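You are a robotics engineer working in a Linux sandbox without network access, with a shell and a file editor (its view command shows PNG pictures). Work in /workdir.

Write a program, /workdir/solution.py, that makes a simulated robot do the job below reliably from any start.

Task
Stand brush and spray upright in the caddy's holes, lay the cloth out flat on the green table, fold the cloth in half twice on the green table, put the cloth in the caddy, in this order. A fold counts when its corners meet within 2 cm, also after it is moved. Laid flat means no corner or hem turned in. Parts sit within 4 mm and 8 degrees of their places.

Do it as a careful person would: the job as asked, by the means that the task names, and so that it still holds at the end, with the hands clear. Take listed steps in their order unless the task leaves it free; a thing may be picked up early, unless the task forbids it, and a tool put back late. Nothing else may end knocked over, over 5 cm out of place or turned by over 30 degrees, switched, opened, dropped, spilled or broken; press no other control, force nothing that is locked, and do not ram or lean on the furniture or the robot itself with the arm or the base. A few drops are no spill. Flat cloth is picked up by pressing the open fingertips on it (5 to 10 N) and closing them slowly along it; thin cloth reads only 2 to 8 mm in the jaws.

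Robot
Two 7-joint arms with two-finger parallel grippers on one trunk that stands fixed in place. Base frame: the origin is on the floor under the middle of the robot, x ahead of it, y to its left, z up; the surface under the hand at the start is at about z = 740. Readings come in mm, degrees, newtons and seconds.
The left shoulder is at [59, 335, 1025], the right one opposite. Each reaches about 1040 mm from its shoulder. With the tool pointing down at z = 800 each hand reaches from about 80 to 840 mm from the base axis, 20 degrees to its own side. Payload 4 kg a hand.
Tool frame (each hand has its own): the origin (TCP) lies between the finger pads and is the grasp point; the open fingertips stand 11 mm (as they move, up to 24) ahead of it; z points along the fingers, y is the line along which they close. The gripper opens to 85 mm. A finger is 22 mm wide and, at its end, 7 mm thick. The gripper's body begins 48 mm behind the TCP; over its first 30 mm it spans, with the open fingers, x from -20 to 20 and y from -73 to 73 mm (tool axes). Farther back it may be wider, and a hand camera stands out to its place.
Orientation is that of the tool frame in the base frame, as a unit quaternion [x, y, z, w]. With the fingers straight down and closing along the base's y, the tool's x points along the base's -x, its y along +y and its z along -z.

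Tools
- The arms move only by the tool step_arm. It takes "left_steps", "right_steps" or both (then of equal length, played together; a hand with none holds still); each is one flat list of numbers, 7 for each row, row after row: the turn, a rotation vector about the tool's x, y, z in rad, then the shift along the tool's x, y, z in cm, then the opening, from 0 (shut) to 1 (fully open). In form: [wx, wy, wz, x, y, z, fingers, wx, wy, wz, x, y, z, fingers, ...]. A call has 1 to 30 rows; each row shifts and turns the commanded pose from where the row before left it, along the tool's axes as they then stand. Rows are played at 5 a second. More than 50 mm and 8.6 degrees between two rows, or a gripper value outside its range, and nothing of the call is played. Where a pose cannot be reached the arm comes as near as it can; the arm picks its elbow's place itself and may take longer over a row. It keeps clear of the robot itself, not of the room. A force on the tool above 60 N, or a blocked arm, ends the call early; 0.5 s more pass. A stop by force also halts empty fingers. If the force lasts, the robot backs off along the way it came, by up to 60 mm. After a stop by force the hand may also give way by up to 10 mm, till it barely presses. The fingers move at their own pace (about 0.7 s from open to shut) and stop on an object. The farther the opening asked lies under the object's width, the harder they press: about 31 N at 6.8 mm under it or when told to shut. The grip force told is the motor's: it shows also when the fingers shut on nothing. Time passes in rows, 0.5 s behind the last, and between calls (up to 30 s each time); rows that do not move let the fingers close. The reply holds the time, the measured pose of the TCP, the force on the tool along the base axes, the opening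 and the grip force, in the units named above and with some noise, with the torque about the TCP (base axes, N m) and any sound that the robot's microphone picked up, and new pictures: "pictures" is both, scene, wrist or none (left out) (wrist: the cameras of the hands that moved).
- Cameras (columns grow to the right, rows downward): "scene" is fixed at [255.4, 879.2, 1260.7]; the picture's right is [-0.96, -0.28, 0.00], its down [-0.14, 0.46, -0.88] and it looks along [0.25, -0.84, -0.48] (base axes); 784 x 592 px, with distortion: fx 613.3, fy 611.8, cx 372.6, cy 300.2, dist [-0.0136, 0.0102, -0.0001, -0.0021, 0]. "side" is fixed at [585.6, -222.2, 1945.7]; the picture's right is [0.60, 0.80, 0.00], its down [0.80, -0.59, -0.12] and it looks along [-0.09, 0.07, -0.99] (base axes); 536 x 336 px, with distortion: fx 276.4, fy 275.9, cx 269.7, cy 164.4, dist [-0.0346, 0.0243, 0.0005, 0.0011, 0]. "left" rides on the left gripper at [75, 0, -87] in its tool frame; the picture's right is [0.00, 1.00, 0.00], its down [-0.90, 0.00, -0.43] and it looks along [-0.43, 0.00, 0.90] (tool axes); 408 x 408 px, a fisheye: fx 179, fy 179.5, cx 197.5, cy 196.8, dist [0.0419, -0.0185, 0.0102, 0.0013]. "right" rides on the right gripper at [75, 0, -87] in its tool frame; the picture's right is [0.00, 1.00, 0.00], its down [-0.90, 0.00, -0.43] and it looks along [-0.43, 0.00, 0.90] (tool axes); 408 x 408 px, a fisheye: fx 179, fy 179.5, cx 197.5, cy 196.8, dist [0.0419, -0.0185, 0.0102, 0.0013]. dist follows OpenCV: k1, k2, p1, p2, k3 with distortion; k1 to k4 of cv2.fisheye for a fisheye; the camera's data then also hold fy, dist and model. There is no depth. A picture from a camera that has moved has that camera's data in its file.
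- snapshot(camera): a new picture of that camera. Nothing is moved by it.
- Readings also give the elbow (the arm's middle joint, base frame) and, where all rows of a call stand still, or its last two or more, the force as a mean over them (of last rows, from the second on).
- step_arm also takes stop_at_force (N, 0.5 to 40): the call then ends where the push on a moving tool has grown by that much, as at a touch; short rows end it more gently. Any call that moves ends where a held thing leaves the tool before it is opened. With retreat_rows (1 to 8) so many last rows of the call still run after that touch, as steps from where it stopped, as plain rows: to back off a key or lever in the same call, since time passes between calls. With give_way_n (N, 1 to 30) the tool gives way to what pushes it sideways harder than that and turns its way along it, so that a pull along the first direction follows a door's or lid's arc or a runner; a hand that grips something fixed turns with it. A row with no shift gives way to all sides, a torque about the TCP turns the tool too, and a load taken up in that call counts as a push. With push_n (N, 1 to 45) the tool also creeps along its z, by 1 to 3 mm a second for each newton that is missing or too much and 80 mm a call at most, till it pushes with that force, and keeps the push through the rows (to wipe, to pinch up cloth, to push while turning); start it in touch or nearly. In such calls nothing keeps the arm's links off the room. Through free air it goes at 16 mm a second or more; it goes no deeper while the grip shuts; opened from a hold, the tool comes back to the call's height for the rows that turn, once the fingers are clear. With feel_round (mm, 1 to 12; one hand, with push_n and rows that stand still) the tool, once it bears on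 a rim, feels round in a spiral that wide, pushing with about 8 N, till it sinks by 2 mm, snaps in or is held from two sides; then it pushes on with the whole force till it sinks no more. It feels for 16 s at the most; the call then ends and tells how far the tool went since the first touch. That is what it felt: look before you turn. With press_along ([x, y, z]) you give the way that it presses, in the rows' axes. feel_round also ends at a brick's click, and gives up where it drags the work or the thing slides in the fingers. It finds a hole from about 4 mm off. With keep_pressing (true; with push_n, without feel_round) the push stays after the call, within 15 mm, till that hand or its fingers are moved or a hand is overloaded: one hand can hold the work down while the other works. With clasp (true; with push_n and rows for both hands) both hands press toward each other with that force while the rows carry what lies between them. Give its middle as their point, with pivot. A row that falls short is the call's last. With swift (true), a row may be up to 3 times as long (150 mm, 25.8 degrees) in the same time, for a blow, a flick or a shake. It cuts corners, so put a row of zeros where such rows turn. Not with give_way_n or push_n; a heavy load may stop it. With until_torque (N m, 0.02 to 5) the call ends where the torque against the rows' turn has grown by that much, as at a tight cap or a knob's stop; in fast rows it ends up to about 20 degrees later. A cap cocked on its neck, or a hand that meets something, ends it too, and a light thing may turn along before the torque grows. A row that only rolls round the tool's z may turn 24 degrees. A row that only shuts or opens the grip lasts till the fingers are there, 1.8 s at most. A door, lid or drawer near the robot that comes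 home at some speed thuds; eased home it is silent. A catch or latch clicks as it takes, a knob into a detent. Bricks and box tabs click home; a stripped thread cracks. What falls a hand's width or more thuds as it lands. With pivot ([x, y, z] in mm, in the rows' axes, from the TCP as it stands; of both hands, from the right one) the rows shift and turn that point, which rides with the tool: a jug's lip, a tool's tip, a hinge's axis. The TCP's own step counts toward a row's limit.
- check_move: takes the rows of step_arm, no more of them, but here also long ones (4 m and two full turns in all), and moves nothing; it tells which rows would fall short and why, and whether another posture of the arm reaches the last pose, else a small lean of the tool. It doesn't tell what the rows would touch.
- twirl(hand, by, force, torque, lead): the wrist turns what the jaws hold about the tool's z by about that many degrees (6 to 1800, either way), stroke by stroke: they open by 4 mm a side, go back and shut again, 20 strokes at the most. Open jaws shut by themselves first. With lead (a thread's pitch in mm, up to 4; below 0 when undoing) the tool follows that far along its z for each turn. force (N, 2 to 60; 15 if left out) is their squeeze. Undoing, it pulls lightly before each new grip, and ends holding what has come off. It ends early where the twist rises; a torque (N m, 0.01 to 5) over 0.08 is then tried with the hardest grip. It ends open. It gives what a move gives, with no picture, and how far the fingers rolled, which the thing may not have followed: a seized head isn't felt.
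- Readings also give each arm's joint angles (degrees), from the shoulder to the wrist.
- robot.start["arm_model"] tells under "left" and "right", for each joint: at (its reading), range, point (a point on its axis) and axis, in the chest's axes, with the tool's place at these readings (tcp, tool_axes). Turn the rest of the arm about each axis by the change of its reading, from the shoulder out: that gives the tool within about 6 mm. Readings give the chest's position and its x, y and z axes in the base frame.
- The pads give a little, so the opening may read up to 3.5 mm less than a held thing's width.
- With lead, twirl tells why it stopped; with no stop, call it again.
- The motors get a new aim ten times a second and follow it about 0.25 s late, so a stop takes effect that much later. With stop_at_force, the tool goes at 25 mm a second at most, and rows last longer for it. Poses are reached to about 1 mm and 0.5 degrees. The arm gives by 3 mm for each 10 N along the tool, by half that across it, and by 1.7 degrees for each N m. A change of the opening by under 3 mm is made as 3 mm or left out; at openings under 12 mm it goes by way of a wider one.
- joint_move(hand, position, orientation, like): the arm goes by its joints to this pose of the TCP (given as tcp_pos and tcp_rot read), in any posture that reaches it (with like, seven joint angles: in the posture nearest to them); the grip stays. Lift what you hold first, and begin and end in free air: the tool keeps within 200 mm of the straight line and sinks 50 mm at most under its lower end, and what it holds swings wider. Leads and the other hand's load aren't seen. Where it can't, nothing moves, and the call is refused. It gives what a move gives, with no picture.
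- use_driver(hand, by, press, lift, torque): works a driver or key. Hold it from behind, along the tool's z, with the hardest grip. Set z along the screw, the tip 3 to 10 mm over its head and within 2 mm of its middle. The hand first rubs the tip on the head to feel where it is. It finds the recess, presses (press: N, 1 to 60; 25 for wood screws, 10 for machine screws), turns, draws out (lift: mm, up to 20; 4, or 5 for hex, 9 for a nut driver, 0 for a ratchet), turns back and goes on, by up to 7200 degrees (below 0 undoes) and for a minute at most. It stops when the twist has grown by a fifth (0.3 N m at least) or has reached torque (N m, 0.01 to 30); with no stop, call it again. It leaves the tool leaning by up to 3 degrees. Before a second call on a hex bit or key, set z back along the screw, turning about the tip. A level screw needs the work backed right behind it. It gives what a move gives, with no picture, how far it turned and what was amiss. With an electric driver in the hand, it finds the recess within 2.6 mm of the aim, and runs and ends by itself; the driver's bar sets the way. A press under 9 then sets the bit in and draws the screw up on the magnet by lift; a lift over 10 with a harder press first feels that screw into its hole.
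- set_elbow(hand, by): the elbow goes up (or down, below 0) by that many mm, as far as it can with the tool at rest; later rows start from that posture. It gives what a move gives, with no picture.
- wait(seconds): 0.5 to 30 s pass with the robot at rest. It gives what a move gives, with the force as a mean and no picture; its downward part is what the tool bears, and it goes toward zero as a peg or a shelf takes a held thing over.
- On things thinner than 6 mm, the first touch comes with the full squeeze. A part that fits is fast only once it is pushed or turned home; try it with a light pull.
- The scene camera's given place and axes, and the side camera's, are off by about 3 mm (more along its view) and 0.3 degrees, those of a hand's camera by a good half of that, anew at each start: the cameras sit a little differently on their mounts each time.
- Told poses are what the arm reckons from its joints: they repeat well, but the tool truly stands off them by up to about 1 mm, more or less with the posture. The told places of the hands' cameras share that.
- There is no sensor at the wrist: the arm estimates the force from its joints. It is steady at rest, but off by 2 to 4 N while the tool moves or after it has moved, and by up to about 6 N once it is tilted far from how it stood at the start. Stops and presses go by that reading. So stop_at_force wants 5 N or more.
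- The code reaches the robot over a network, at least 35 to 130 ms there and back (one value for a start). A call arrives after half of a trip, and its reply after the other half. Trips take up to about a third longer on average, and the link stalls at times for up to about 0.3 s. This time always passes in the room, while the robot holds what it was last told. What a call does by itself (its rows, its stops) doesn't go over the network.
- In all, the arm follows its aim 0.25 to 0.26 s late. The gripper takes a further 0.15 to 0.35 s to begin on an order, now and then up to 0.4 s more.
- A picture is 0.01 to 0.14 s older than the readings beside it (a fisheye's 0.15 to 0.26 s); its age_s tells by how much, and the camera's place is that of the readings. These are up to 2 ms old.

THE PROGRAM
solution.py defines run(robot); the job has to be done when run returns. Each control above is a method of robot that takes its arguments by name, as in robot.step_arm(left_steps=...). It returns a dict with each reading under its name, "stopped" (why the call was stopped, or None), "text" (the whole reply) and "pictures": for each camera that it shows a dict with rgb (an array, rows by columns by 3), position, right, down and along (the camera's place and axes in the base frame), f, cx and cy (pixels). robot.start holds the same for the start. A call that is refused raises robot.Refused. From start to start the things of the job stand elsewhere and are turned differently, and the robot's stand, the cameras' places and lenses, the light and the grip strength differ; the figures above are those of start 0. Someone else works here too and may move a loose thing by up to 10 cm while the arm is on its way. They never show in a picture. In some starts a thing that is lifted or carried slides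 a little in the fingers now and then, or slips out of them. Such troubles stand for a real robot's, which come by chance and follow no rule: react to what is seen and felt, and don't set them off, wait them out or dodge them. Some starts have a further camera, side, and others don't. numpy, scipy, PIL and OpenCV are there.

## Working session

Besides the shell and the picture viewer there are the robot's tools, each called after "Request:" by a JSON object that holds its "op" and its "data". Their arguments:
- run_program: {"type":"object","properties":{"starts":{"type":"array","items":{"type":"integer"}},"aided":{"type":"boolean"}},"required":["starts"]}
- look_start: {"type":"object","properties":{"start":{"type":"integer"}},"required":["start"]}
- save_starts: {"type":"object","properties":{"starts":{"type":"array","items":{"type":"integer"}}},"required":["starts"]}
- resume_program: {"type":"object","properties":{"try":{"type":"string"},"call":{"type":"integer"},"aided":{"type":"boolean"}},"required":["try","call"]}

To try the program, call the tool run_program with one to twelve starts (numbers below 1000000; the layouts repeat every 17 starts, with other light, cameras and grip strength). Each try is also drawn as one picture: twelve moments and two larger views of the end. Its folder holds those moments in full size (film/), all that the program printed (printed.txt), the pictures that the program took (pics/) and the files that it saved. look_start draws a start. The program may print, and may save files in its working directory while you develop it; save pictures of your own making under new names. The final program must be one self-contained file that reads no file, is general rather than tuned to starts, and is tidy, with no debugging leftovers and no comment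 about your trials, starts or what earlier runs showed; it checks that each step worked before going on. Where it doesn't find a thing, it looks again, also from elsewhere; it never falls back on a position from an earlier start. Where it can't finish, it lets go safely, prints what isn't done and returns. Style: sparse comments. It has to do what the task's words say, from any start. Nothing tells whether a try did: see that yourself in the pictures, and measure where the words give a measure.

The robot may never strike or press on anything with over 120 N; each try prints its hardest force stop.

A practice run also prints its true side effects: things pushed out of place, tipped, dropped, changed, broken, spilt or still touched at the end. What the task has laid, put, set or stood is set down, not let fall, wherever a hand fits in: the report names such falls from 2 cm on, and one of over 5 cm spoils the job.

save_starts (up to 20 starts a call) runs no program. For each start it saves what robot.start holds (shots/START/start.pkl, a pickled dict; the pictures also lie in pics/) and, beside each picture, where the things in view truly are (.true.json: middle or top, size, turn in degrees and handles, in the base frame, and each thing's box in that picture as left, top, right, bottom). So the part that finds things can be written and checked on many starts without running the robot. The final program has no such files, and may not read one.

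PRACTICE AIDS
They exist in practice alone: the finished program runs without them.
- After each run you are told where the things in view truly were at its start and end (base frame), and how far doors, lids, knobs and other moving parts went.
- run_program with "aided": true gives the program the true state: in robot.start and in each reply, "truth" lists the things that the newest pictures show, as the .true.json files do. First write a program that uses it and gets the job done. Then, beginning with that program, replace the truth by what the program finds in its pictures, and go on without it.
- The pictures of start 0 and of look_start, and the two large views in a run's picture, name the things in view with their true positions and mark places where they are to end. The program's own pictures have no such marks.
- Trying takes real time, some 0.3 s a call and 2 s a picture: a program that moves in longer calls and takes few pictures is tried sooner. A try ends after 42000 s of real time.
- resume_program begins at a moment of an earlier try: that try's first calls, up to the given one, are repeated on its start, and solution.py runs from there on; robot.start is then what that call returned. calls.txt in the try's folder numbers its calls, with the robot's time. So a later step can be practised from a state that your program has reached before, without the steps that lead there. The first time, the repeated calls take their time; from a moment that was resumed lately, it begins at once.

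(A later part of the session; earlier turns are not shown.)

View /tmp/m.png

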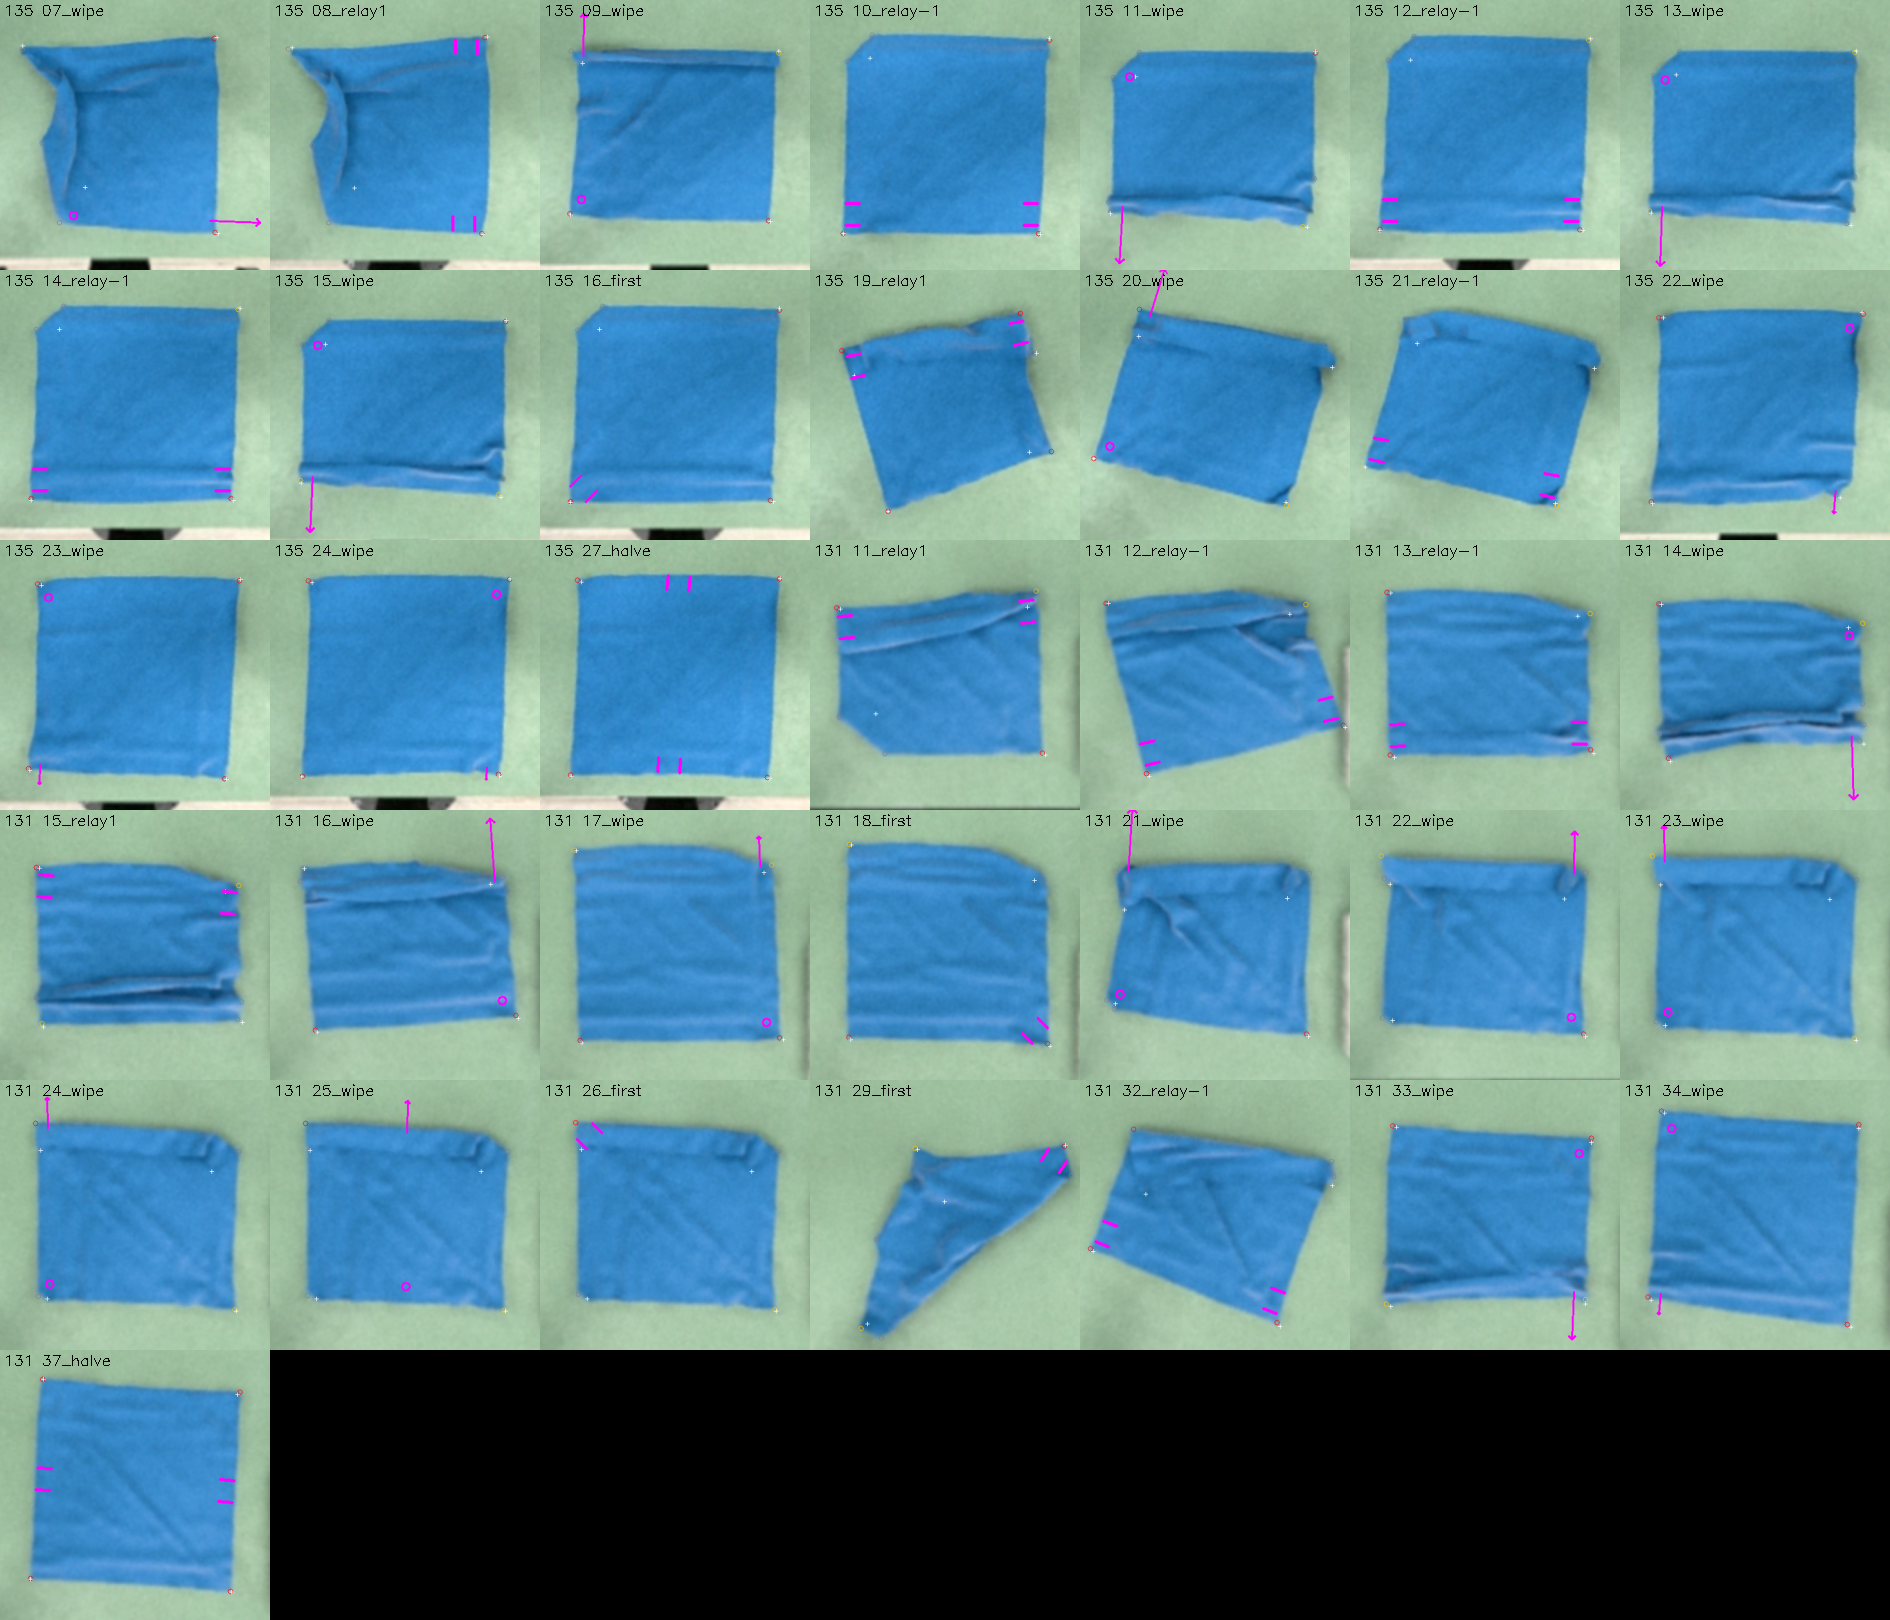

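```bash
cd /workdir; ls; wc -l dev/*.py | tail -40; cat mk.sh mx.sh
```

```text
__pycache__
b10.py
b2.py
b3.py
b4.py
b5.py
b6.py
b7.py
b8.py
b9.py
brief.py
crop.py
dev
mk.sh
mont.py
mx.sh
pics
runs
seq.py
shots
show_truth.py
solution.py
start0
sx.sh
zoom.py
    82 dev/exbase.py
    21 dev/exp_col.py
    72 dev/geom.py
    85 dev/hands.py
    39 dev/hang.py
   197 dev/items.py
    91 dev/job.py
    22 dev/job0.py
   106 dev/mock.py
    36 dev/mock6.py
    56 dev/mock7.py
   100 dev/motion.py
    25 dev/offline.py
   228 dev/see.py
   182 dev/shape.py
    31 dev/t1.py
    36 dev/t2.py
   110 dev/t3.py
    56 dev/t4.py
    40 dev/t5.py
   101 dev/t6.py
    24 dev/t7.py
    25 dev/x1.py
    25 dev/x10.py
    28 dev/x11.py
    47 dev/x12.py
    21 dev/x13.py
    45 dev/x14.py
    51 dev/x2.py
    53 dev/x3.py
    40 dev/x4.py
    50 dev/x5.py
    11 dev/x6.py
    34 dev/x7.py
    47 dev/x8.py
    37 dev/x9.py
    95 dev/xb.py
    88 dev/xc.py
    27 dev/xz.py
  3584 total
#!/bin/sh
cd /workdir/dev; cat "$@" > ../solution.py; python3 -m py_compile ../solution.py && echo ok; date
#!/bin/sh
cd /workdir; ./mk.sh base.py motion.py geom.py shape.py see.py hang.py dbg.py hands.py items.py cloth.py job.py xz.py "$@"
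```

```bash
cd /workdir/dev; cat base.py motion.py geom.py
```

```text
import math
import numpy as np
import cv2
from scipy import ndimage
from scipy.spatial.transform import Rotation as Rot

HANDS = ("left", "right")
UP = np.array([0.0, 0.0, 1.0])
R_DOWN = np.diag([-1.0, 1.0, -1.0])
TOP = 740.0
SIDE = 315.0


def vec(*a):
    return np.array(a, float)


def unit(v):
    v = np.asarray(v, float)
    return v / (np.linalg.norm(v) + 1e-12)


def norm(v):
    return float(np.linalg.norm(v))


def rot(axis, deg):
    return Rot.from_rotvec(unit(axis) * math.radians(deg)).as_matrix()


def tints(f):
    """Lightness, and by what shares of it green exceeds red and blue."""
    s = f.sum(-1) + 30
    return s, (f[..., 1] - f[..., 0]) / s, (f[..., 1] - f[..., 2]) / s


def balanced(rgb):
    """The picture with the camera's cast taken out, so that the table always has the same green."""
    f = np.array(rgb, np.float32)
    smooth = cv2.GaussianBlur(f, (0, 0), 1.0)
    s, r, b = tints(smooth)
    table = smooth[(r + b > 0.075) & (r + b < 0.19) & (np.abs(r - b) < 0.15) & (s > 150)]
    if len(table) < 500:
        return f
    gain = vec(132, 160, 133) / np.median(table, 0)
    return np.minimum(f * gain, 255 * gain.min()).astype(np.float32)


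class Cam:
    def __init__(self, pic):
        self.rgb = balanced(pic["rgb"])
        self.p = np.array(pic["position"], float)
        u, _, vt = np.linalg.svd(np.array([pic["right"], pic["down"], pic["along"]], float))
        self.R = u @ vt
        self.f = np.array([pic["f"], pic.get("fy", pic["f"])], float)
        self.c = np.array([pic["cx"], pic["cy"]], float)
        self.fish = pic.get("model") == "fisheye"
        self.k = np.zeros(5)
        k = np.ravel(pic.get("dist", []))
        self.k[:len(k)] = k
        self.h, self.w = self.rgb.shape[:2]

    def _bend(self, t):
        k, s = self.k, t * t
        return t * (1 + s * (k[0] + s * (k[1] + s * (k[2] + s * k[3]))))

    def _warp(self, xy):
        k = self.k
        x, y = xy[..., 0], xy[..., 1]
        s = np.minimum(x * x + y * y, 3.0)
        g = 1 + s * (k[0] + s * (k[1] + s * k[4]))
        return np.stack([x * g + 2 * k[2] * x * y + k[3] * (s + 2 * x * x),
                         y * g + k[2] * (s + 2 * y * y) + 2 * k[3] * x * y], -1)

    def project(self, P):
        q = (np.asarray(P, float) - self.p) @ self.R.T
        if self.fish:
            r = np.hypot(q[..., 0], q[..., 1]) + 1e-9
            xy = q[..., :2] * (self._bend(np.minimum(np.arctan2(r, q[..., 2]), 1.6)) / r)[..., None]
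        else:
            xy = self._warp(q[..., :2] / np.maximum(q[..., 2:], 1e-3))
        return xy * self.f + self.c

    def rays(self, uv):
        xy = (np.asarray(uv, float) - self.c) / self.f
        if self.fish:
            r = np.hypot(xy[..., 0], xy[..., 1]) + 1e-9
            grid = np.linspace(0, 1.7, 600)
            t = np.interp(r, self._bend(grid), grid)
            q = np.concatenate([xy * (np.sin(t) / r)[..., None], np.cos(t)[..., None]], -1)
        else:
            g = xy.copy()
            for _ in range(6):
                g += xy - self._warp(g)
            q = np.concatenate([g, np.ones_like(g[..., :1])], -1)
            q /= np.linalg.norm(q, axis=-1, keepdims=True)
        return q @ self.R

    def on_plane(self, uv, z):
        d = self.rays(uv)
        return self.p + d * ((z - self.p[2]) / np.minimum(d[..., 2], -1e-3))[..., None]


SHOULDER = {"left": vec(59, 335), "right": vec(59, -335)}
OUT = {"left": 1, "right": -1}
INWARD = {"left": 270, "right": 90}
REST = {"rows": 2}


def pose_rot(a):
    lean = Rot.from_rotvec(np.radians([a[2], a[1], 0.0])).as_matrix()
    return rot(UP, a[0]) @ R_DOWN @ lean


def pose_angles(R, near):
    z = R.T @ -UP
    s = math.hypot(z[0], z[1])
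    t = math.degrees(math.atan2(s, z[2])) / max(s, 1e-9)
    pitch, roll = -z[0] * t, z[1] * t
    flat = R @ pose_rot((0, pitch, roll)).T
    yaw = math.degrees(math.atan2(flat[1, 0], flat[0, 0]))
    return vec(near + (yaw - near + 180) % 360 - 180, pitch, roll)


def to(p=None, a=None, w=None):
    return {"p": p, "a": a, "w": w}


class Arms:
    def __init__(self, robot):
        self.robot = robot
        self.p, self.R, self.a, self.w = {}, {}, {h: vec(0, 0, 0) for h in HANDS}, {}
        self.read(robot.start)
        for h in HANDS:
            self.w[h] = min(85.0, self.width(h))
            az = self.azimuth(h, self.p[h])
            j7 = self.last[h + "_joint angles"][6] * (1 if h == "left" else -1)
            self.a[h] = pose_angles(self.R[h], az + 180 - j7)

    @staticmethod
    def azimuth(h, p):
        d = p[:2] - SHOULDER[h]
        return math.degrees(math.atan2(d[1], d[0]))

    def read(self, r):
        self.last = r
        for h in HANDS:
            self.p[h] = vec(*r[h + "_tcp_pos"])
            self.R[h] = Rot.from_quat(r[h + "_tcp_rot"]).as_matrix()
            self.a[h] = pose_angles(self.R[h], self.a[h][0])
        return r

    def width(self, h):
        return self.last[h + "_width"]

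    def force(self, h):
        return vec(*self.last[h + "_force"])

    def look(self, name):
        return Cam(self.robot.snapshot(camera=name)["pictures"][name])

    def move(self, *legs, speed=230.0, **opts):
        """Each leg is a dict of hand -> to(...), with optional 'rows' or 'speed'."""
        hands = [h for h in HANDS if any(h in leg for leg in legs)]
        at = {h: (self.p[h], self.a[h], self.w[h]) for h in hands}
        path = {h: [] for h in hands}
        for leg in legs:
            goal, n = {}, leg.get("rows", 1)
            for h in hands:
                t = leg.get(h, to())
                p = at[h][0] if t["p"] is None else np.array(t["p"], float)
                a = at[h][1] if t["a"] is None else np.pad(np.ravel(t["a"]).astype(float), (0, 3))[:3]
                goal[h] = (p, a, at[h][2] if t["w"] is None else t["w"])
                n = max(n, math.ceil(norm(p - at[h][0]) / min(47.0, leg.get("speed", speed) / 5)),
                        math.ceil((norm(a[1:] - at[h][1][1:]) ** 2 * 1.2 + (a[0] - at[h][1][0]) ** 2) ** 0.5 / 7.6))
            for h in hands:
                for i in range(1, n + 1):
                    path[h].append(tuple(u + (v - u) * i / n for u, v in zip(at[h], goal[h])))
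            at = goal
        total = len(path[hands[0]])
        size = math.ceil(total / math.ceil(total / 30))
        prev = {h: (self.p[h], self.R[h]) for h in hands}
        for k in range(0, total, size):
            steps = {}
            for h in hands:
                p0, R0 = prev[h]
                rows = []
                for p, a, w in path[h][k:k + size]:
                    R = pose_rot(a)
                    turn, shift = Rot.from_matrix(R0.T @ R).as_rotvec(), R0.T @ (p - p0) / 10
                    rows += [*turn, *shift, min(1.0, max(0.0, w / 85))]
                    p0, R0 = p, R
                prev[h] = (p0, R0)
                steps[h + "_steps"] = [round(float(x), 5) for x in rows]
            r = self.robot.step_arm(**steps, **opts)
            for h in hands:
                _, self.a[h], self.w[h] = path[h][min(total, k + size) - 1]
            self.read(r)
            if r["stopped"]:
                break
        return r


TIP = 24.0


def P(xy, z):
    return vec(xy[0], xy[1], z)


def heading(d):
    return math.degrees(math.atan2(d[1], d[0]))


def toward(deg):
    return vec(math.cos(math.radians(deg)), math.sin(math.radians(deg)))


def wrap(deg):
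    return (deg + 180) % 360 - 180


def perp(d):
    return vec(-d[1], d[0])


def other(h):
    return "right" if h == "left" else "left"


def leaned(yaw, lean):
    """Angles of a tool whose fingers point along the horizontal vector lean, by its length in degrees."""
    t = pose_rot((yaw, 0, 0)).T @ P(lean, 0)
    return vec(yaw, t[0], -t[1])


def in_reach(h, tip, a):
    z = pose_rot(a)[:, 2]
    d = tip - (310 + TIP) * z - P(SHOULDER[h], 1025)
    L = norm(d)
    if not 265 < L < 715:
        return False
    rise = math.asin(d[2] / L) - math.acos((L * L + 314 ** 2 - 421 ** 2) / (2 * L * 314))
    return P(unit(d[:2]) * math.cos(rise), math.sin(rise)) @ z > math.cos(math.radians(110))


def tip_to(h, tip, yaw, w=None, lean=(0, 0)):
    """Fingertips to a point; the tool leans outward or inward as far as the reach asks for."""
    out = unit(tip[:2] - SHOULDER[h])
    ways = (leaned(yaw, vec(*lean) + out * deg) for deg in sorted(range(-24, 64, 3), key=abs))
    a = next((a for a in ways if in_reach(h, tip, a)), leaned(yaw, vec(*lean)))
    return to(tip - TIP * pose_rot(a)[:, 2], a, w)


def yaw_margin(h, xy, yaw):
    return 180 - abs(yaw - Arms.azimuth(h, xy) - 180)


def within_wrist(h, xy, yaw):
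    middle = Arms.azimuth(h, xy) + 180
    return min(max(yaw, middle - 165), middle + 165)


def pick_yaw(h, xy, yaw, step=180, then=None, now=None, shun=()):
    """Of the equivalent yaws, one that keeps the camera off the shunned places and the wrist off its ends,
    also after a later (place, turn)."""
    def worth(y):
        m = yaw_margin(h, xy, y)
        if then is not None:
            m = min(m, yaw_margin(h, then[0], y + then[1]))
        blocked = any(norm(xy[:2] - toward(y) * 75 - p) < 60 for p in shun)
        return min(m, 30) - (0 if now is None else abs(y - now) / 20) + m / 100 - 25 * blocked
    return max((yaw % step + step * k for k in range(-360 // step, 720 // step)), key=worth)
```

```bash
cd /workdir/dev; cat items.py
```

```text
# ---------------------------------------------------------------- brush and spray

CARRY = 48.0


def gap_to_line(p, a, b):
    return norm(a + (b - a) * np.clip((p - a) @ (b - a) / (norm(b - a) ** 2 + 1e-9), 0, 1) - p)


class ItemWork(Bench):
    def locate(self, item):
        for turn in range(4):
            x = item.find(self.sights, self.on_table) if self.sights else None
            if x is not None:
                return x
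            self.look_around(turn)
        raise Trouble(f"the {item.name} is not to be seen")

    def neighbours(self, item):
        return [x[:2] for k, x in self.places.items() if k is not item]

    def setting_yaw(self, h, item):
        yaw = self.caddy.yaw + 90 * self.side[item]
        return pick_yaw(h, self.caddy.hole(self.side[item]), yaw, 360)

    def stance(self, h, item, xy):
        """Yaw and lean for taking an upright thing from above, clear of its neighbour."""
        def worth(a):
            d = toward(a[0])
            room = min([max(abs((n - xy) @ d) - 20 - a[1], abs((n - xy) @ perp(d)) - 65) for n in self.neighbours(item)] + [45])
            return room - a[1] - abs(a[0] - self.setting_yaw(h, item)) / 20
        ways = [vec(yaw, lean, 0) for yaw in range(0, 360, 10) for lean in range(0, 41, 8) if yaw_margin(h, xy, yaw) > 25
                and all(in_reach(h, P(xy, TOP + z), (yaw, lean, 0)) for z in (50, 145))]
        if not ways:
            raise Trouble(f"the {item.name} is out of reach")
        return max(ways, key=worth)

    def close_look(self, h, item, x, pose):
        """Hover over a thing till it is seen where it was expected; pose gives the hand's angles for a place."""
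        for _ in range(4):
            a = pose(x)
            self.move(*self.rise([h], 170), {h: to(P(x, TOP + 170), a, 85)}, REST)
            self.sights = [Sight(self.look(h))]
            seen = item.find(self.sights, self.on_table)
            log("   hover", item.name, x, "->", seen, "true", true_item(self.robot, item))  #D
            if seen is None or len(seen) != len(x):
                return None
            x, moved = seen, norm(seen[:2] - x[:2])
            if moved < 15:
                return x

    def take(self, h, item, xy):
        """Grip an upright thing; gives where its foot is in the tool's frame, as the camera sees it."""
        xy = self.close_look(h, item, xy, lambda xy: self.stance(h, item, xy))
        if xy is None:
            return None
        a, wide = self.a[h].round(), 2 * item.radius + 28
        self.move({h: to(P(xy, TOP + 150), a, wide)})
        stopped = self.move({h: to(P(xy, TOP + item.grip), a)}, stop_at_force=9)["stopped"]
        sight = Sight(self.look(h), gripping=True)
        seen = item.foot_seen(sight.cam, P(xy, TOP))[:2]
        log("   at grip", xy, "->", seen, share_seen([sight], item.solids(P(seen, TOP))), "true", true_item(self.robot, item))  #D
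        if not stopped and norm(seen - xy) < 7 and share_seen([sight], item.solids(P(seen, TOP))) > 0.5:
            self.move({h: to(w=2 * item.radius + 4)}, {h: to(w=2 * item.radius - 9), "rows": 2})
            if self.grips(h, item):
                sight = Sight(self.look(h), gripping=True)
                seen = item.foot_seen(sight.cam, P(self.p[h], TOP))
                log("   gripped", self.p[h], "->", seen, "true", true_item(self.robot, item))  #D
                self.seating = item.slip_seen(sight, seen, self.R[h][:, 1])[0]
                return self.R[h].T @ (seen - self.p[h])
        self.move({h: to(w=wide)}, {"rows": 2}, *self.rise([h], 170))

    def grips(self, h, item):
        return self.w[h] < 2 * item.radius and -5 < self.width(h) - 2 * item.radius < 10

    def carry(self, h, item, xy, a):
        """Take the held thing to a place, low over the table and round its neighbour."""
        here, z = self.p[h][:2], TOP + CARRY + item.grip
        routes = [[xy]] + [[n + toward(k) * 100, xy] for n in self.neighbours(item) for k in range(0, 360, 20)]

        def cost(route):
            legs = list(zip([here] + route, route))
            room = min([gap_to_line(n, *leg) for n in self.neighbours(item) for leg in legs] + [66])
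            return sum(norm(q - p) for p, q in legs) - 20 * room + 500 * (not self.on_table(route[0], 20))
        route = min(routes, key=cost)
        turns = [self.a[h] + (a - self.a[h]) * (k + 1) / len(route) for k in range(len(route))]
        self.move({h: to(P(here, z))}, *[{h: to(P(p, z), turn)} for p, turn in zip(route, turns)], REST, speed=150)
        return self.grips(h, item)

    def has_slipped(self, h, item, foot, sight):
        seating, share = item.slip_seen(sight, self.p[h] + self.R[h] @ foot, self.R[h][:, 1])
        log("   slip", seating - self.seating, share, true_item(self.robot, item))  #D
        return share < 0.45 or (np.abs(seating - self.seating) > (11, 9)).any()

    def sight_hole(self, h, item, foot):
        """Carry the thing beside its hole and find the hole from straight above."""
        lean, side = round(self.a[h][1]), self.side[item]
        for _ in range(4):
            hole, yaw = self.caddy.hole(side), self.setting_yaw(h, item)
            if not self.carry(h, item, hole + toward(yaw) * 56, vec(yaw, lean, 0)):
                return None
            sight = Sight(self.look(h), gripping=True)
            if self.has_slipped(h, item, foot, sight):
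                return None
            if not self.find_caddy([sight]):
                self.find_caddy([Sight(self.look(name)) for name in (other(h), "scene")])
            elif norm(self.caddy.hole(side) - hole) < 12:
                xy, _, clearness = find_hole(sight.cam, self.caddy.hole(side), item.bore + np.arange(-0.75, 0.8, 0.25))
                log("   hole", hole, "->", xy, float(_), clearness, "true", vec(*T(self.robot, "caddy")["centre"][:2]) + vec(107.5, 40 * self.side[item]), true_item(self.robot, item))  #D
                if clearness > 0.2:
                    return xy
        return None

    def seat(self, h, item, hole, foot):
        """Lower the thing into the hole; where it lands on the rim, lift it and try beside."""
        floor, d = TOP + Caddy.FLOOR, toward(self.a[h][0])

        def shift(xy, z):
            return {h: to(P(xy, z) - self.R[h] @ foot)}

        def now():
            return self.p[h] + self.R[h] @ foot
        self.move(shift(hole, TOP + CARRY), REST, speed=120)
        beside = sorted(((1.5 * i, 1.7 * (j + i % 2 / 2)) for i in range(-3, 4) for j in range(-2, 2)),
                        key=lambda p: math.hypot(p[0], 1.3 * p[1]))
        aim = hole
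        for ahead, left in beside[1:16]:
            self.move(shift(aim, floor - 3), stop_at_force=6)
            log("   seat height", now()[2] - floor, "at", now()[:2] - hole)  #D
            if now()[2] < floor + 22 or not self.grips(h, item):
                break
            self.move(shift(hole + d * ahead + perp(d) * left, now()[2] + 4))
            aim = now()
        return now()[2] < floor + 22 and self.grips(h, item)

    def set_down(self, h, item, foot, a):
        """Stand the held thing on a free part of the table and let it go."""
        def shift(z):
            return {h: to(P(spot, TOP + z) - pose_rot(a) @ foot, a)}
        spots = [vec(x, self.mid + y) for x in (640, 690) for y in (-60, -130, 10)]
        spot = max(spots, key=lambda p: min([norm(p - n) for n in self.neighbours(item)] + [150]))
        self.move(*self.rise([h], 240), {other(h): to(vec(300, OUT[other(h)] * 420, TOP + 360))})
        self.move(shift(160), shift(55), speed=150)
        if self.grips(h, item):
            self.move(shift(-8), stop_at_force=6)
        clear = self.p[h] - self.R[h][:, 2] * 60
        self.move({h: to(w=85)}, {"rows": 3}, {h: to(clear)}, {h: to(P(clear, TOP + 230))}, speed=150)

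    def stand_up(self, h, item, x):
        """Take a lying thing across its middle, turn it upright and stand it on the table."""
        def pose(x):
            return vec(pick_yaw(h, x[:2], x[2] + 180, 360), -20, 0)
        x = self.close_look(h, item, x, pose)
        if x is None:
            return
        a, (foot, axis) = pose(x), item.pose(x)
        tip = P(foot + axis * 62, TOP + 7)
        self.move({h: to(tip + UP * 30 - TIP * pose_rot(a)[:, 2], a, 2 * item.radius + 26)})
        self.move({h: to(tip - TIP * pose_rot(a)[:, 2], a)}, stop_at_force=9)
        self.move({h: to(w=2 * item.radius - 9)}, {"rows": 3})
        if self.grips(h, item):
            self.set_down(h, item, self.R[h].T @ (foot - self.p[h]), vec(205, 70, 0))

    def in_hole(self, item, h="right"):
        """Whether the thing's colour shows over its hole, to this hand's camera or from elsewhere."""
        self.sights = [Sight(self.look(h))]
        for turn in range(3):
            if turn:
                self.look_around(turn - 1)
            if self.find_caddy(self.sights, again=True):
                solids = item.solids(P(self.caddy.hole(self.side[item]), TOP + Caddy.FLOOR), sunk=Caddy.BLOCK - Caddy.FLOOR)
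                share = share_seen(self.sights, [(pts, colour if colour == item.mark[0] else None) for pts, colour in solids])
                log("   in hole?", item.name, share, true_item(self.robot, item))  #D
                if share > 0:
                    return True
        return False

    def stand_in_hole(self, item, h="right"):
        for _ in range(6):
            x = self.places[item] = self.locate(item)
            note(self, item.name)  #D
            if len(x) == 3:
                self.stand_up(h, item, x)
            else:
                foot = self.take(h, item, x)
                hole = None if foot is None else self.sight_hole(h, item, foot)
                if hole is not None and self.seat(h, item, hole, foot):
                    self.move({h: to(w=2 * item.radius + 16)}, {"rows": 2}, *self.rise([h], 180), {h: to(w=85)}, REST, speed=150)
                    if self.in_hole(item, h):
                        self.places[item] = hole
                        return
                elif self.grips(h, item):
                    self.set_down(h, item, foot, self.a[h].copy())
            self.sights = []
        raise Trouble(f"the {item.name} does not stand in its hole")
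```

```bash
cd /workdir/dev; cat hands.py see.py
```

```text
# ---------------------------------------------------------------- what all steps share

class Trouble(Exception):
    pass


class Bench(Arms):
    """The robot at its table."""
    caddy = None

    def tip(self, h):
        return self.p[h] + TIP * self.R[h][:, 2]

    def holds(self, h):
        return self.w[h] == 0 and self.width(h) > 0.5

    def on_table(self, xy, margin=0):
        return self.near + margin < xy[0] < self.far - margin and self.right + margin < xy[1] < self.left - margin

    def park(self, h):
        at = vec(400, self.mid + OUT[h] * 330, TOP + 300)
        return to(at, vec(pick_yaw(h, at, 180 + OUT[h] * 60, now=self.a[h][0]), 0, 0))

    def camera_over(self, h, xy, height, yaw, lean=0):
        lens = pose_rot(leaned(yaw, toward(yaw) * lean)) @ vec(75, 0, -87 - TIP)
        return tip_to(h, P(xy, TOP + height) - lens, yaw, 85, toward(yaw) * lean)

    def rise(self, hands, height):
        low = {h: to(P(self.p[h], TOP + height)) for h in hands if self.p[h][2] < TOP + height - 10}
        return [low] if low else []

    def raise_elbows(self):
        for h in HANDS:
            if abs(self.last[h + "_joint angles"][2]) > 15:
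                self.read(self.robot.set_elbow(hand=h, by=200))

    def untangle(self, h):
        """Bring an empty arm whose wrist has flipped or whose elbow has sunk back to its plain posture."""
        joints = self.last[h + "_joint angles"]
        if joints[5] < 0 or abs(joints[2]) > 50:
            self.move(*self.rise([h], 110), {h: self.park(h)})
            try:
                reply = self.robot.joint_move(hand=h, position=self.p[h].tolist(), like=[5 * OUT[h], 10, 0, 100, 0, 70, -90],
                                              orientation=Rot.from_matrix(pose_rot((INWARD[h], 0, 0))).as_quat().tolist())
            except self.robot.Refused:
                return
            self.a[h] = vec(INWARD[h], 0, 0)
            self.read(reply)

    def look_around(self, turn=0):
        """Pictures of the whole table, from other places at each turn."""
        x, y = ((530, 0), (620, 60), (440, -50))[turn % 3]
        self.move(*self.rise(HANDS, 220), {"left": self.camera_over("left", vec(x - 30, y + 200), 470, 270),
                                           "right": self.camera_over("right", vec(x, y - 320), 470, 90)}, REST)
        self.sights = [Sight(self.look(name)) for name in ("right", "left", "scene")]

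    def find_caddy(self, sights, again=False):
        """Finds the caddy anew, or with again only where it seems moved; gives the picture that shows it."""
        for sight in sights:
            if again and share_seen([sight], self.caddy.solids()) > 0.85:
                return sight
            caddy = self.caddy and self.caddy.refit(sight)
            if not caddy or share_seen([sight], caddy.solids()) < 0.8:
                caddy = Caddy.find(sight, (self.near, self.far, self.right, self.left))
            if caddy:
                self.caddy, self.mid = caddy, max(0, caddy.centre[1] + Caddy.HALF + 215)
                return sight

    def find_fixtures(self):
        for turn in range(3):
            self.look_around(turn)
            edges = find_table(self.sights[:2])
            if edges:
                self.near, self.far, self.right, self.left = edges
                sight = self.find_caddy(self.sights[:2])
                if sight:
                    break
        else:
            raise Trouble("the table or the caddy is not to be seen")
        bores = {side: find_hole(sight.cam, self.caddy.hole(side), np.arange(11, 20, 0.5))[1] for side in (1, -1)}
        narrow = min(bores, key=bores.get)
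        self.side = {BRUSH: narrow, SPRAY: -narrow}
        log("table", edges, "caddy", self.caddy.centre, self.caddy.yaw, bores, "true", T(self.robot, "green table")["top"], T(self.robot, "caddy")["centre"])  #D


# ---------------------------------------------------------------- seeing the solid things

def ramp(x, lo, hi):
    return np.clip((x - lo) / (hi - lo), 0, 1)


def climb(worth, x, steps, rounds):
    """Coordinate search with steps that halve."""
    x, best = np.array(x, float), worth(x)
    for k in range(rounds):
        for _ in range(6):
            start = best
            for move in np.r_[np.diag(steps), -np.diag(steps)] / 2 ** k:
                value = worth(x + move)
                if value > best:
                    x, best = x + move, value
            if best == start:
                break
    return x, best


class Sight:
    """A picture sorted into colours."""

    def __init__(self, cam, gripping=False):
        self.cam = cam
        f = cv2.GaussianBlur(cam.rgb, (0, 0), 0.7)
        s, r, b = tints(f)
        self.green = ramp(r, 0.02, 0.045) * ramp(b, 0, 0.025) * ramp(f[..., 0], 40, 85)
        self.white = ramp(r, 0.045, 0.025) * ramp(np.abs(r) + np.abs(b), 0.1, 0.06) * ramp(f[..., 0], 90, 130)
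        glare = f[..., 1] > 0.985 * f.max()
        self.green[glare] = (ramp(r, 0.006, 0.018) * ramp(b, 0.003, 0.012))[glare]
        self.white[glare] = ramp(np.abs(r) + np.abs(b), 0.03, 0.012)[glare]
        teal = ramp(r, 0.08, 0.18) * ramp(r * s, 25, 45) * ramp(b, -0.05, -0.02) * ramp(b, 0.11, 0.08)
        black = ramp(f[..., 1], 105, 55) * ramp(r * s, 45, 30) * ramp(b * s, -15, -5)
        brown = ramp(r, 0, -0.04) * ramp(r, -0.2, -0.15) * ramp(b, 0.01, 0.03) * ramp(s, 420, 360)
        self.gain = {"white": self.white - self.green, "teal": teal - self.green - 0.3 * self.white,
                     "black": black - self.green - self.white, "brown": brown - self.green - self.white}
        self.bare = ramp(blueness(f), 0.06, 0.03)
        if cam.fish and not gripping:
            u, v = ((np.arange(n) - c) / cam.f[0] for n, c in zip((cam.w, cam.h), cam.c))
            fingers = ((v[:, None] > 0.09) & (np.abs(u) > 0.29)) | (v[:, None] > 0.5)
            for gain in self.gain.values():
                gain[fingers & (gain > 0)] = 0

    def plan(self, layer, box, z, res):
        uv = self.cam.project(plan_grid(box, z, res)).astype(np.float32)
        return cv2.remap(layer, uv[..., 0], uv[..., 1], cv2.INTER_LINEAR)

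    def spots(self, colour, z):
        """Where the patches of a colour would lie at a height, the largest first."""
        _, _, stats, centres = cv2.connectedComponentsWithStats((self.gain[colour] > 0.5).astype(np.uint8))
        order = [k for k in np.argsort(-stats[:, 4]) if k and stats[k, 4] > 8]
        return self.cam.on_plane(centres[order], z)[:, :2]

    def match(self, solids, fine=4):
        """The number of pixels that bear out these convex solids, and the number that they cover where no cloth is."""
        solids = sorted(solids, key=lambda s: -norm(s[0].mean(0) - self.cam.p))
        shapes = [self.cam.project(pts) for pts, _ in solids]
        lo = np.clip(np.concatenate(shapes).min(0), 0, (self.cam.w, self.cam.h)).astype(int)
        hi = np.clip(np.concatenate(shapes).max(0) + 2, 0, (self.cam.w, self.cam.h)).astype(int)
        if (hi <= lo).any():
            return 0.0, 0.0
        drawn = np.zeros((hi - lo)[::-1] * fine, np.uint8)
        for k, uv in enumerate(shapes, 1):
            corners = np.round(((uv - lo + 0.5) * fine - 0.5) * 16).astype(np.int32)
            cv2.fillConvexPoly(drawn, cv2.convexHull(corners), k, shift=4)
        good = whole = 0.0
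        for k, (_, colour) in enumerate(solids, 1):
            if colour:
                cover = cv2.resize((drawn == k).astype(np.uint8) * 255, tuple(map(int, hi - lo)), interpolation=cv2.INTER_AREA) / 255
                good += float((cover * self.gain[colour][lo[1]:hi[1], lo[0]:hi[0]]).sum())
                whole += float((cover * self.bare[lo[1]:hi[1], lo[0]:hi[0]]).sum())
        return good, whole


def borne_out(sights, solids):
    return sum(s.match(solids)[0] for s in sights)


def share_seen(sights, solids):
    return max(good / (whole + 1.0) for good, whole in (s.match(solids) for s in sights))


def find_table(sights):
    """Near, far, right and left edge of the green top."""
    box, res = (100, 1150, -750, 750), 4
    green = np.max([s.plan(s.green, box, TOP, res) for s in sights], 0) > 0.6
    green = cv2.morphologyEx(green.astype(np.uint8), cv2.MORPH_OPEN, disc(2))
    n, labels, stats, _ = cv2.connectedComponentsWithStats(green)
    if n < 2 or stats[1:, 4].max() * res ** 2 < 2 * SIDE ** 2:
        return None
    green = labels == 1 + np.argmax(stats[1:, 4])
    xs, ys = (np.flatnonzero(n > 0.15 * n.max()) * res for n in (green.sum(1), green.sum(0)))
    return box[0] + int(xs[0]), box[0] + int(xs[-1]), box[2] + int(ys[0]), box[2] + int(ys[-1])


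def left_edge(cam, near, rim=4.5):
    """Where the top ends near a place on its left edge; the green shows a rim's width beyond that."""
    box, res = (near[0] - 70, near[0] + 70, near[1] - 16, near[1] + 24), 0.5
    across = plan_view(cam, box, TOP, res).mean(0)
    across -= across[-12:].mean(0)
    green = across[:12].mean(0)
    return box[2] + res * np.clip(across @ green / (green @ green), 0, 1).sum() - rim


class Caddy:
    """A square tray with a block on one side, in which are the two holes."""
    HALF, WALL, FLOOR, BLOCK, REACH, APART = 107.5, 22.0, 4.0, 34.0, 132.5, 40.0

    def __init__(self, x, y, yaw):
        self.centre, self.yaw = vec(x, y), yaw

    def at(self, ahead, left):
        d = toward(self.yaw)
        return self.centre + d * ahead + perp(d) * left

    def hole(self, side):
        return self.at(self.REACH, side * self.APART)

    def room(self, xy):
        """How far a place lies outside the tray; below 0 within it."""
        d = toward(self.yaw)
        return max(abs((xy - self.centre) @ d), abs((xy - self.centre) @ perp(d))) - self.HALF

    def solids(self):
        boxes = ((-self.HALF, self.HALF, self.HALF, self.WALL), (self.HALF, self.HALF + 50, 75, self.BLOCK))
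        return [(np.array([P(self.at(a, b), TOP + z) for a in np.linspace(a0, a1, 4) for b in np.linspace(-w, w, 4) for z in (0, top)]),
                 "white") for a0, a1, w, top in boxes]

    def refit(self, sight):
        x, _ = climb(lambda x: sight.match(Caddy(*x).solids(), 2)[0], (*self.centre, self.yaw), (6, 6, 3), 4)
        return Caddy(*x)

    @staticmethod
    def find(sight, box):
        white = ndimage.binary_fill_holes(sight.plan(sight.white, box, TOP + 20, 3) > 0.5)
        white = cv2.morphologyEx(white.astype(np.uint8), cv2.MORPH_OPEN, disc(6))
        guesses = []
        for c in cv2.findContours(white, cv2.RETR_EXTERNAL, cv2.CHAIN_APPROX_SIMPLE)[0]:
            if cv2.contourArea(c) * 9 > 15000:
                xy, _, yaw = cv2.minAreaRect((c[:, 0, ::-1] * 3 + vec(box[0], box[2])).astype(np.float32))
                guesses += [Caddy(*(xy - 25 * toward(a)), wrap(a)).refit(sight) for a in yaw + 90 * np.arange(4)]
        best = max(guesses, key=lambda c: share_seen([sight], c.solids()), default=None)
        return best if best and share_seen([sight], best.solids()) > 0.7 else None


def find_hole(cam, near, radii):
    """Middle, radius and clearness of the round dark hole near a place on the caddy's block."""
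    res, span = 0.5, max(radii) + 11
    box = (near[0] - span, near[0] + span, near[1] - span, near[1] + span)
    light = cv2.GaussianBlur(np.log(plan_view(cam, box, TOP + Caddy.BLOCK, res).sum(-1) + 30), (0, 0), 1.0)
    best = None
    for radius in radii:
        n = int(radius / res) + 5
        out = np.hypot(*np.mgrid[-n:n + 1, -n:n + 1]) * res - radius
        inner, outer = np.exp(-(out + 1) ** 2), np.exp(-(out - 1) ** 2)
        edge = cv2.matchTemplate(light, (outer / outer.sum() - inner / inner.sum()).astype(np.float32), cv2.TM_CCORR)
        edge = cv2.resize(edge, None, fx=5, fy=5, interpolation=cv2.INTER_CUBIC)
        k = np.array(np.unravel_index(edge.argmax(), edge.shape))
        if best is None or edge.max() > best[2]:
            best = (near - span + ((k - 2) / 5 + n) * res, radius, float(edge.max()))
    return best


class Item:
    """A round thing, as sections (from, radius, to, radius, colour) along its axis."""

    def __init__(self, name, bore, grip, heel, mark, sections):
        self.name, self.bore, self.grip, self.heel, self.mark, self.sections = name, bore, grip, heel, mark, sections
        self.radius, self.length = sections[0][1], sections[-1][2]

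    def solids(self, foot, axis=UP, sunk=0):
        u = unit(np.cross(axis, vec(0.3, 0.5, 0.4)))
        turn = np.linspace(0, 2 * math.pi, 20, endpoint=False)[:, None]
        ring = np.cos(turn) * u + np.sin(turn) * np.cross(axis, u)
        return [(np.r_[foot + axis * max(a, sunk) + ring * ra, foot + axis * b + ring * rb], colour)
                for a, ra, b, rb, colour in self.sections]

    def pose(self, x):
        """Foot and axis: (x, y) stands for upright, (x, y, heading) for lying with its middle there."""
        if len(x) == 2:
            return P(x, TOP), UP
        axis = P(toward(x[2]), 0)
        return P(x, TOP + self.radius) - axis * self.length / 2, axis

    def refit(self, sights, x):
        return climb(lambda x: borne_out(sights, self.solids(*self.pose(x))), x, (4, 4, 10)[:len(x)], 5)

    def foot_seen(self, cam, guess):
        """Where the foot is, from the edge of the lower end against a lighter ground."""
        red = cv2.GaussianBlur(cam.rgb[..., 0].copy(), (0, 0), 0.6)
        spread = math.acos(self.radius / norm((cam.p - guess)[:2]))
        turn = math.radians(heading(cam.p - guess)) + spread * np.r_[np.linspace(-1, 1, 25), [-1, 1] * 5]
        out = np.stack([np.cos(turn), np.sin(turn), 0 * turn], -1)
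        rim = out * self.radius + np.r_[np.full(25, self.heel), np.linspace(5, 28, 10)][:, None] * UP

        def edge(xy):
            uv = cam.project(P(xy, guess[2]) + np.array([rim + out, rim - out]))
            outside, inside = ndimage.map_coordinates(red, [uv[..., 1], uv[..., 0]], order=1)
            return (outside - inside).mean()
        start = max((guess[:2] + (x, y) for x in range(-9, 10) for y in range(-9, 10)), key=edge)
        return P(climb(edge, start, (0.5, 0.5), 3)[0], guess[2])

    def slip_seen(self, sight, foot, hinge):
        """How far a held thing has slid down, and tilted about the fingers' line, from where its foot should be."""
        def share(x):
            axis = rot(hinge, x[1]) @ UP
            return share_seen([sight], self.solids(foot + UP * self.grip - axis * (self.grip + x[0]), axis))
        return climb(share, (0, 0), (6, 4), 4)

    def find(self, sights, within):
        colour, height = self.mark
        upright = [xy for s in sights for xy in [p for p in s.spots(colour, TOP + height) if within(p)][:3]]
        lying = [(*(xy - toward(a) * (height - self.length / 2)), a) for s in sights
                 for xy in [p for p in s.spots(colour, TOP + self.radius) if within(p)][:3] for a in range(0, 360, 20)]
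        fits = [self.refit(sights, max(guesses, key=lambda x: borne_out(sights, self.solids(*self.pose(x)))))
                for guesses in (upright, lying) if guesses]
        x = max((fit for fit in fits if within(fit[0][:2])), key=lambda fit: fit[1], default=[None])[0]
        return x if x is not None and share_seen(sights, self.solids(*self.pose(x))) > 0.45 else None


BRUSH = Item("brush", bore=13.0, grip=80.0, heel=0.0, mark=("brown", 103),
             sections=[(0, 12, 70, 12, "black"), (70, 12, 82, 12, None), (82, 11, 105, 16, "brown"), (105, 16, 115, 9, "brown")])
SPRAY = Item("spray", bore=17.0, grip=67.0, heel=4.0, mark=("teal", 42),
             sections=[(0, 17, 76, 17, "teal"), (76, 17, 83, 11, "teal"), (83, 11, 112, 11, "white")])
```

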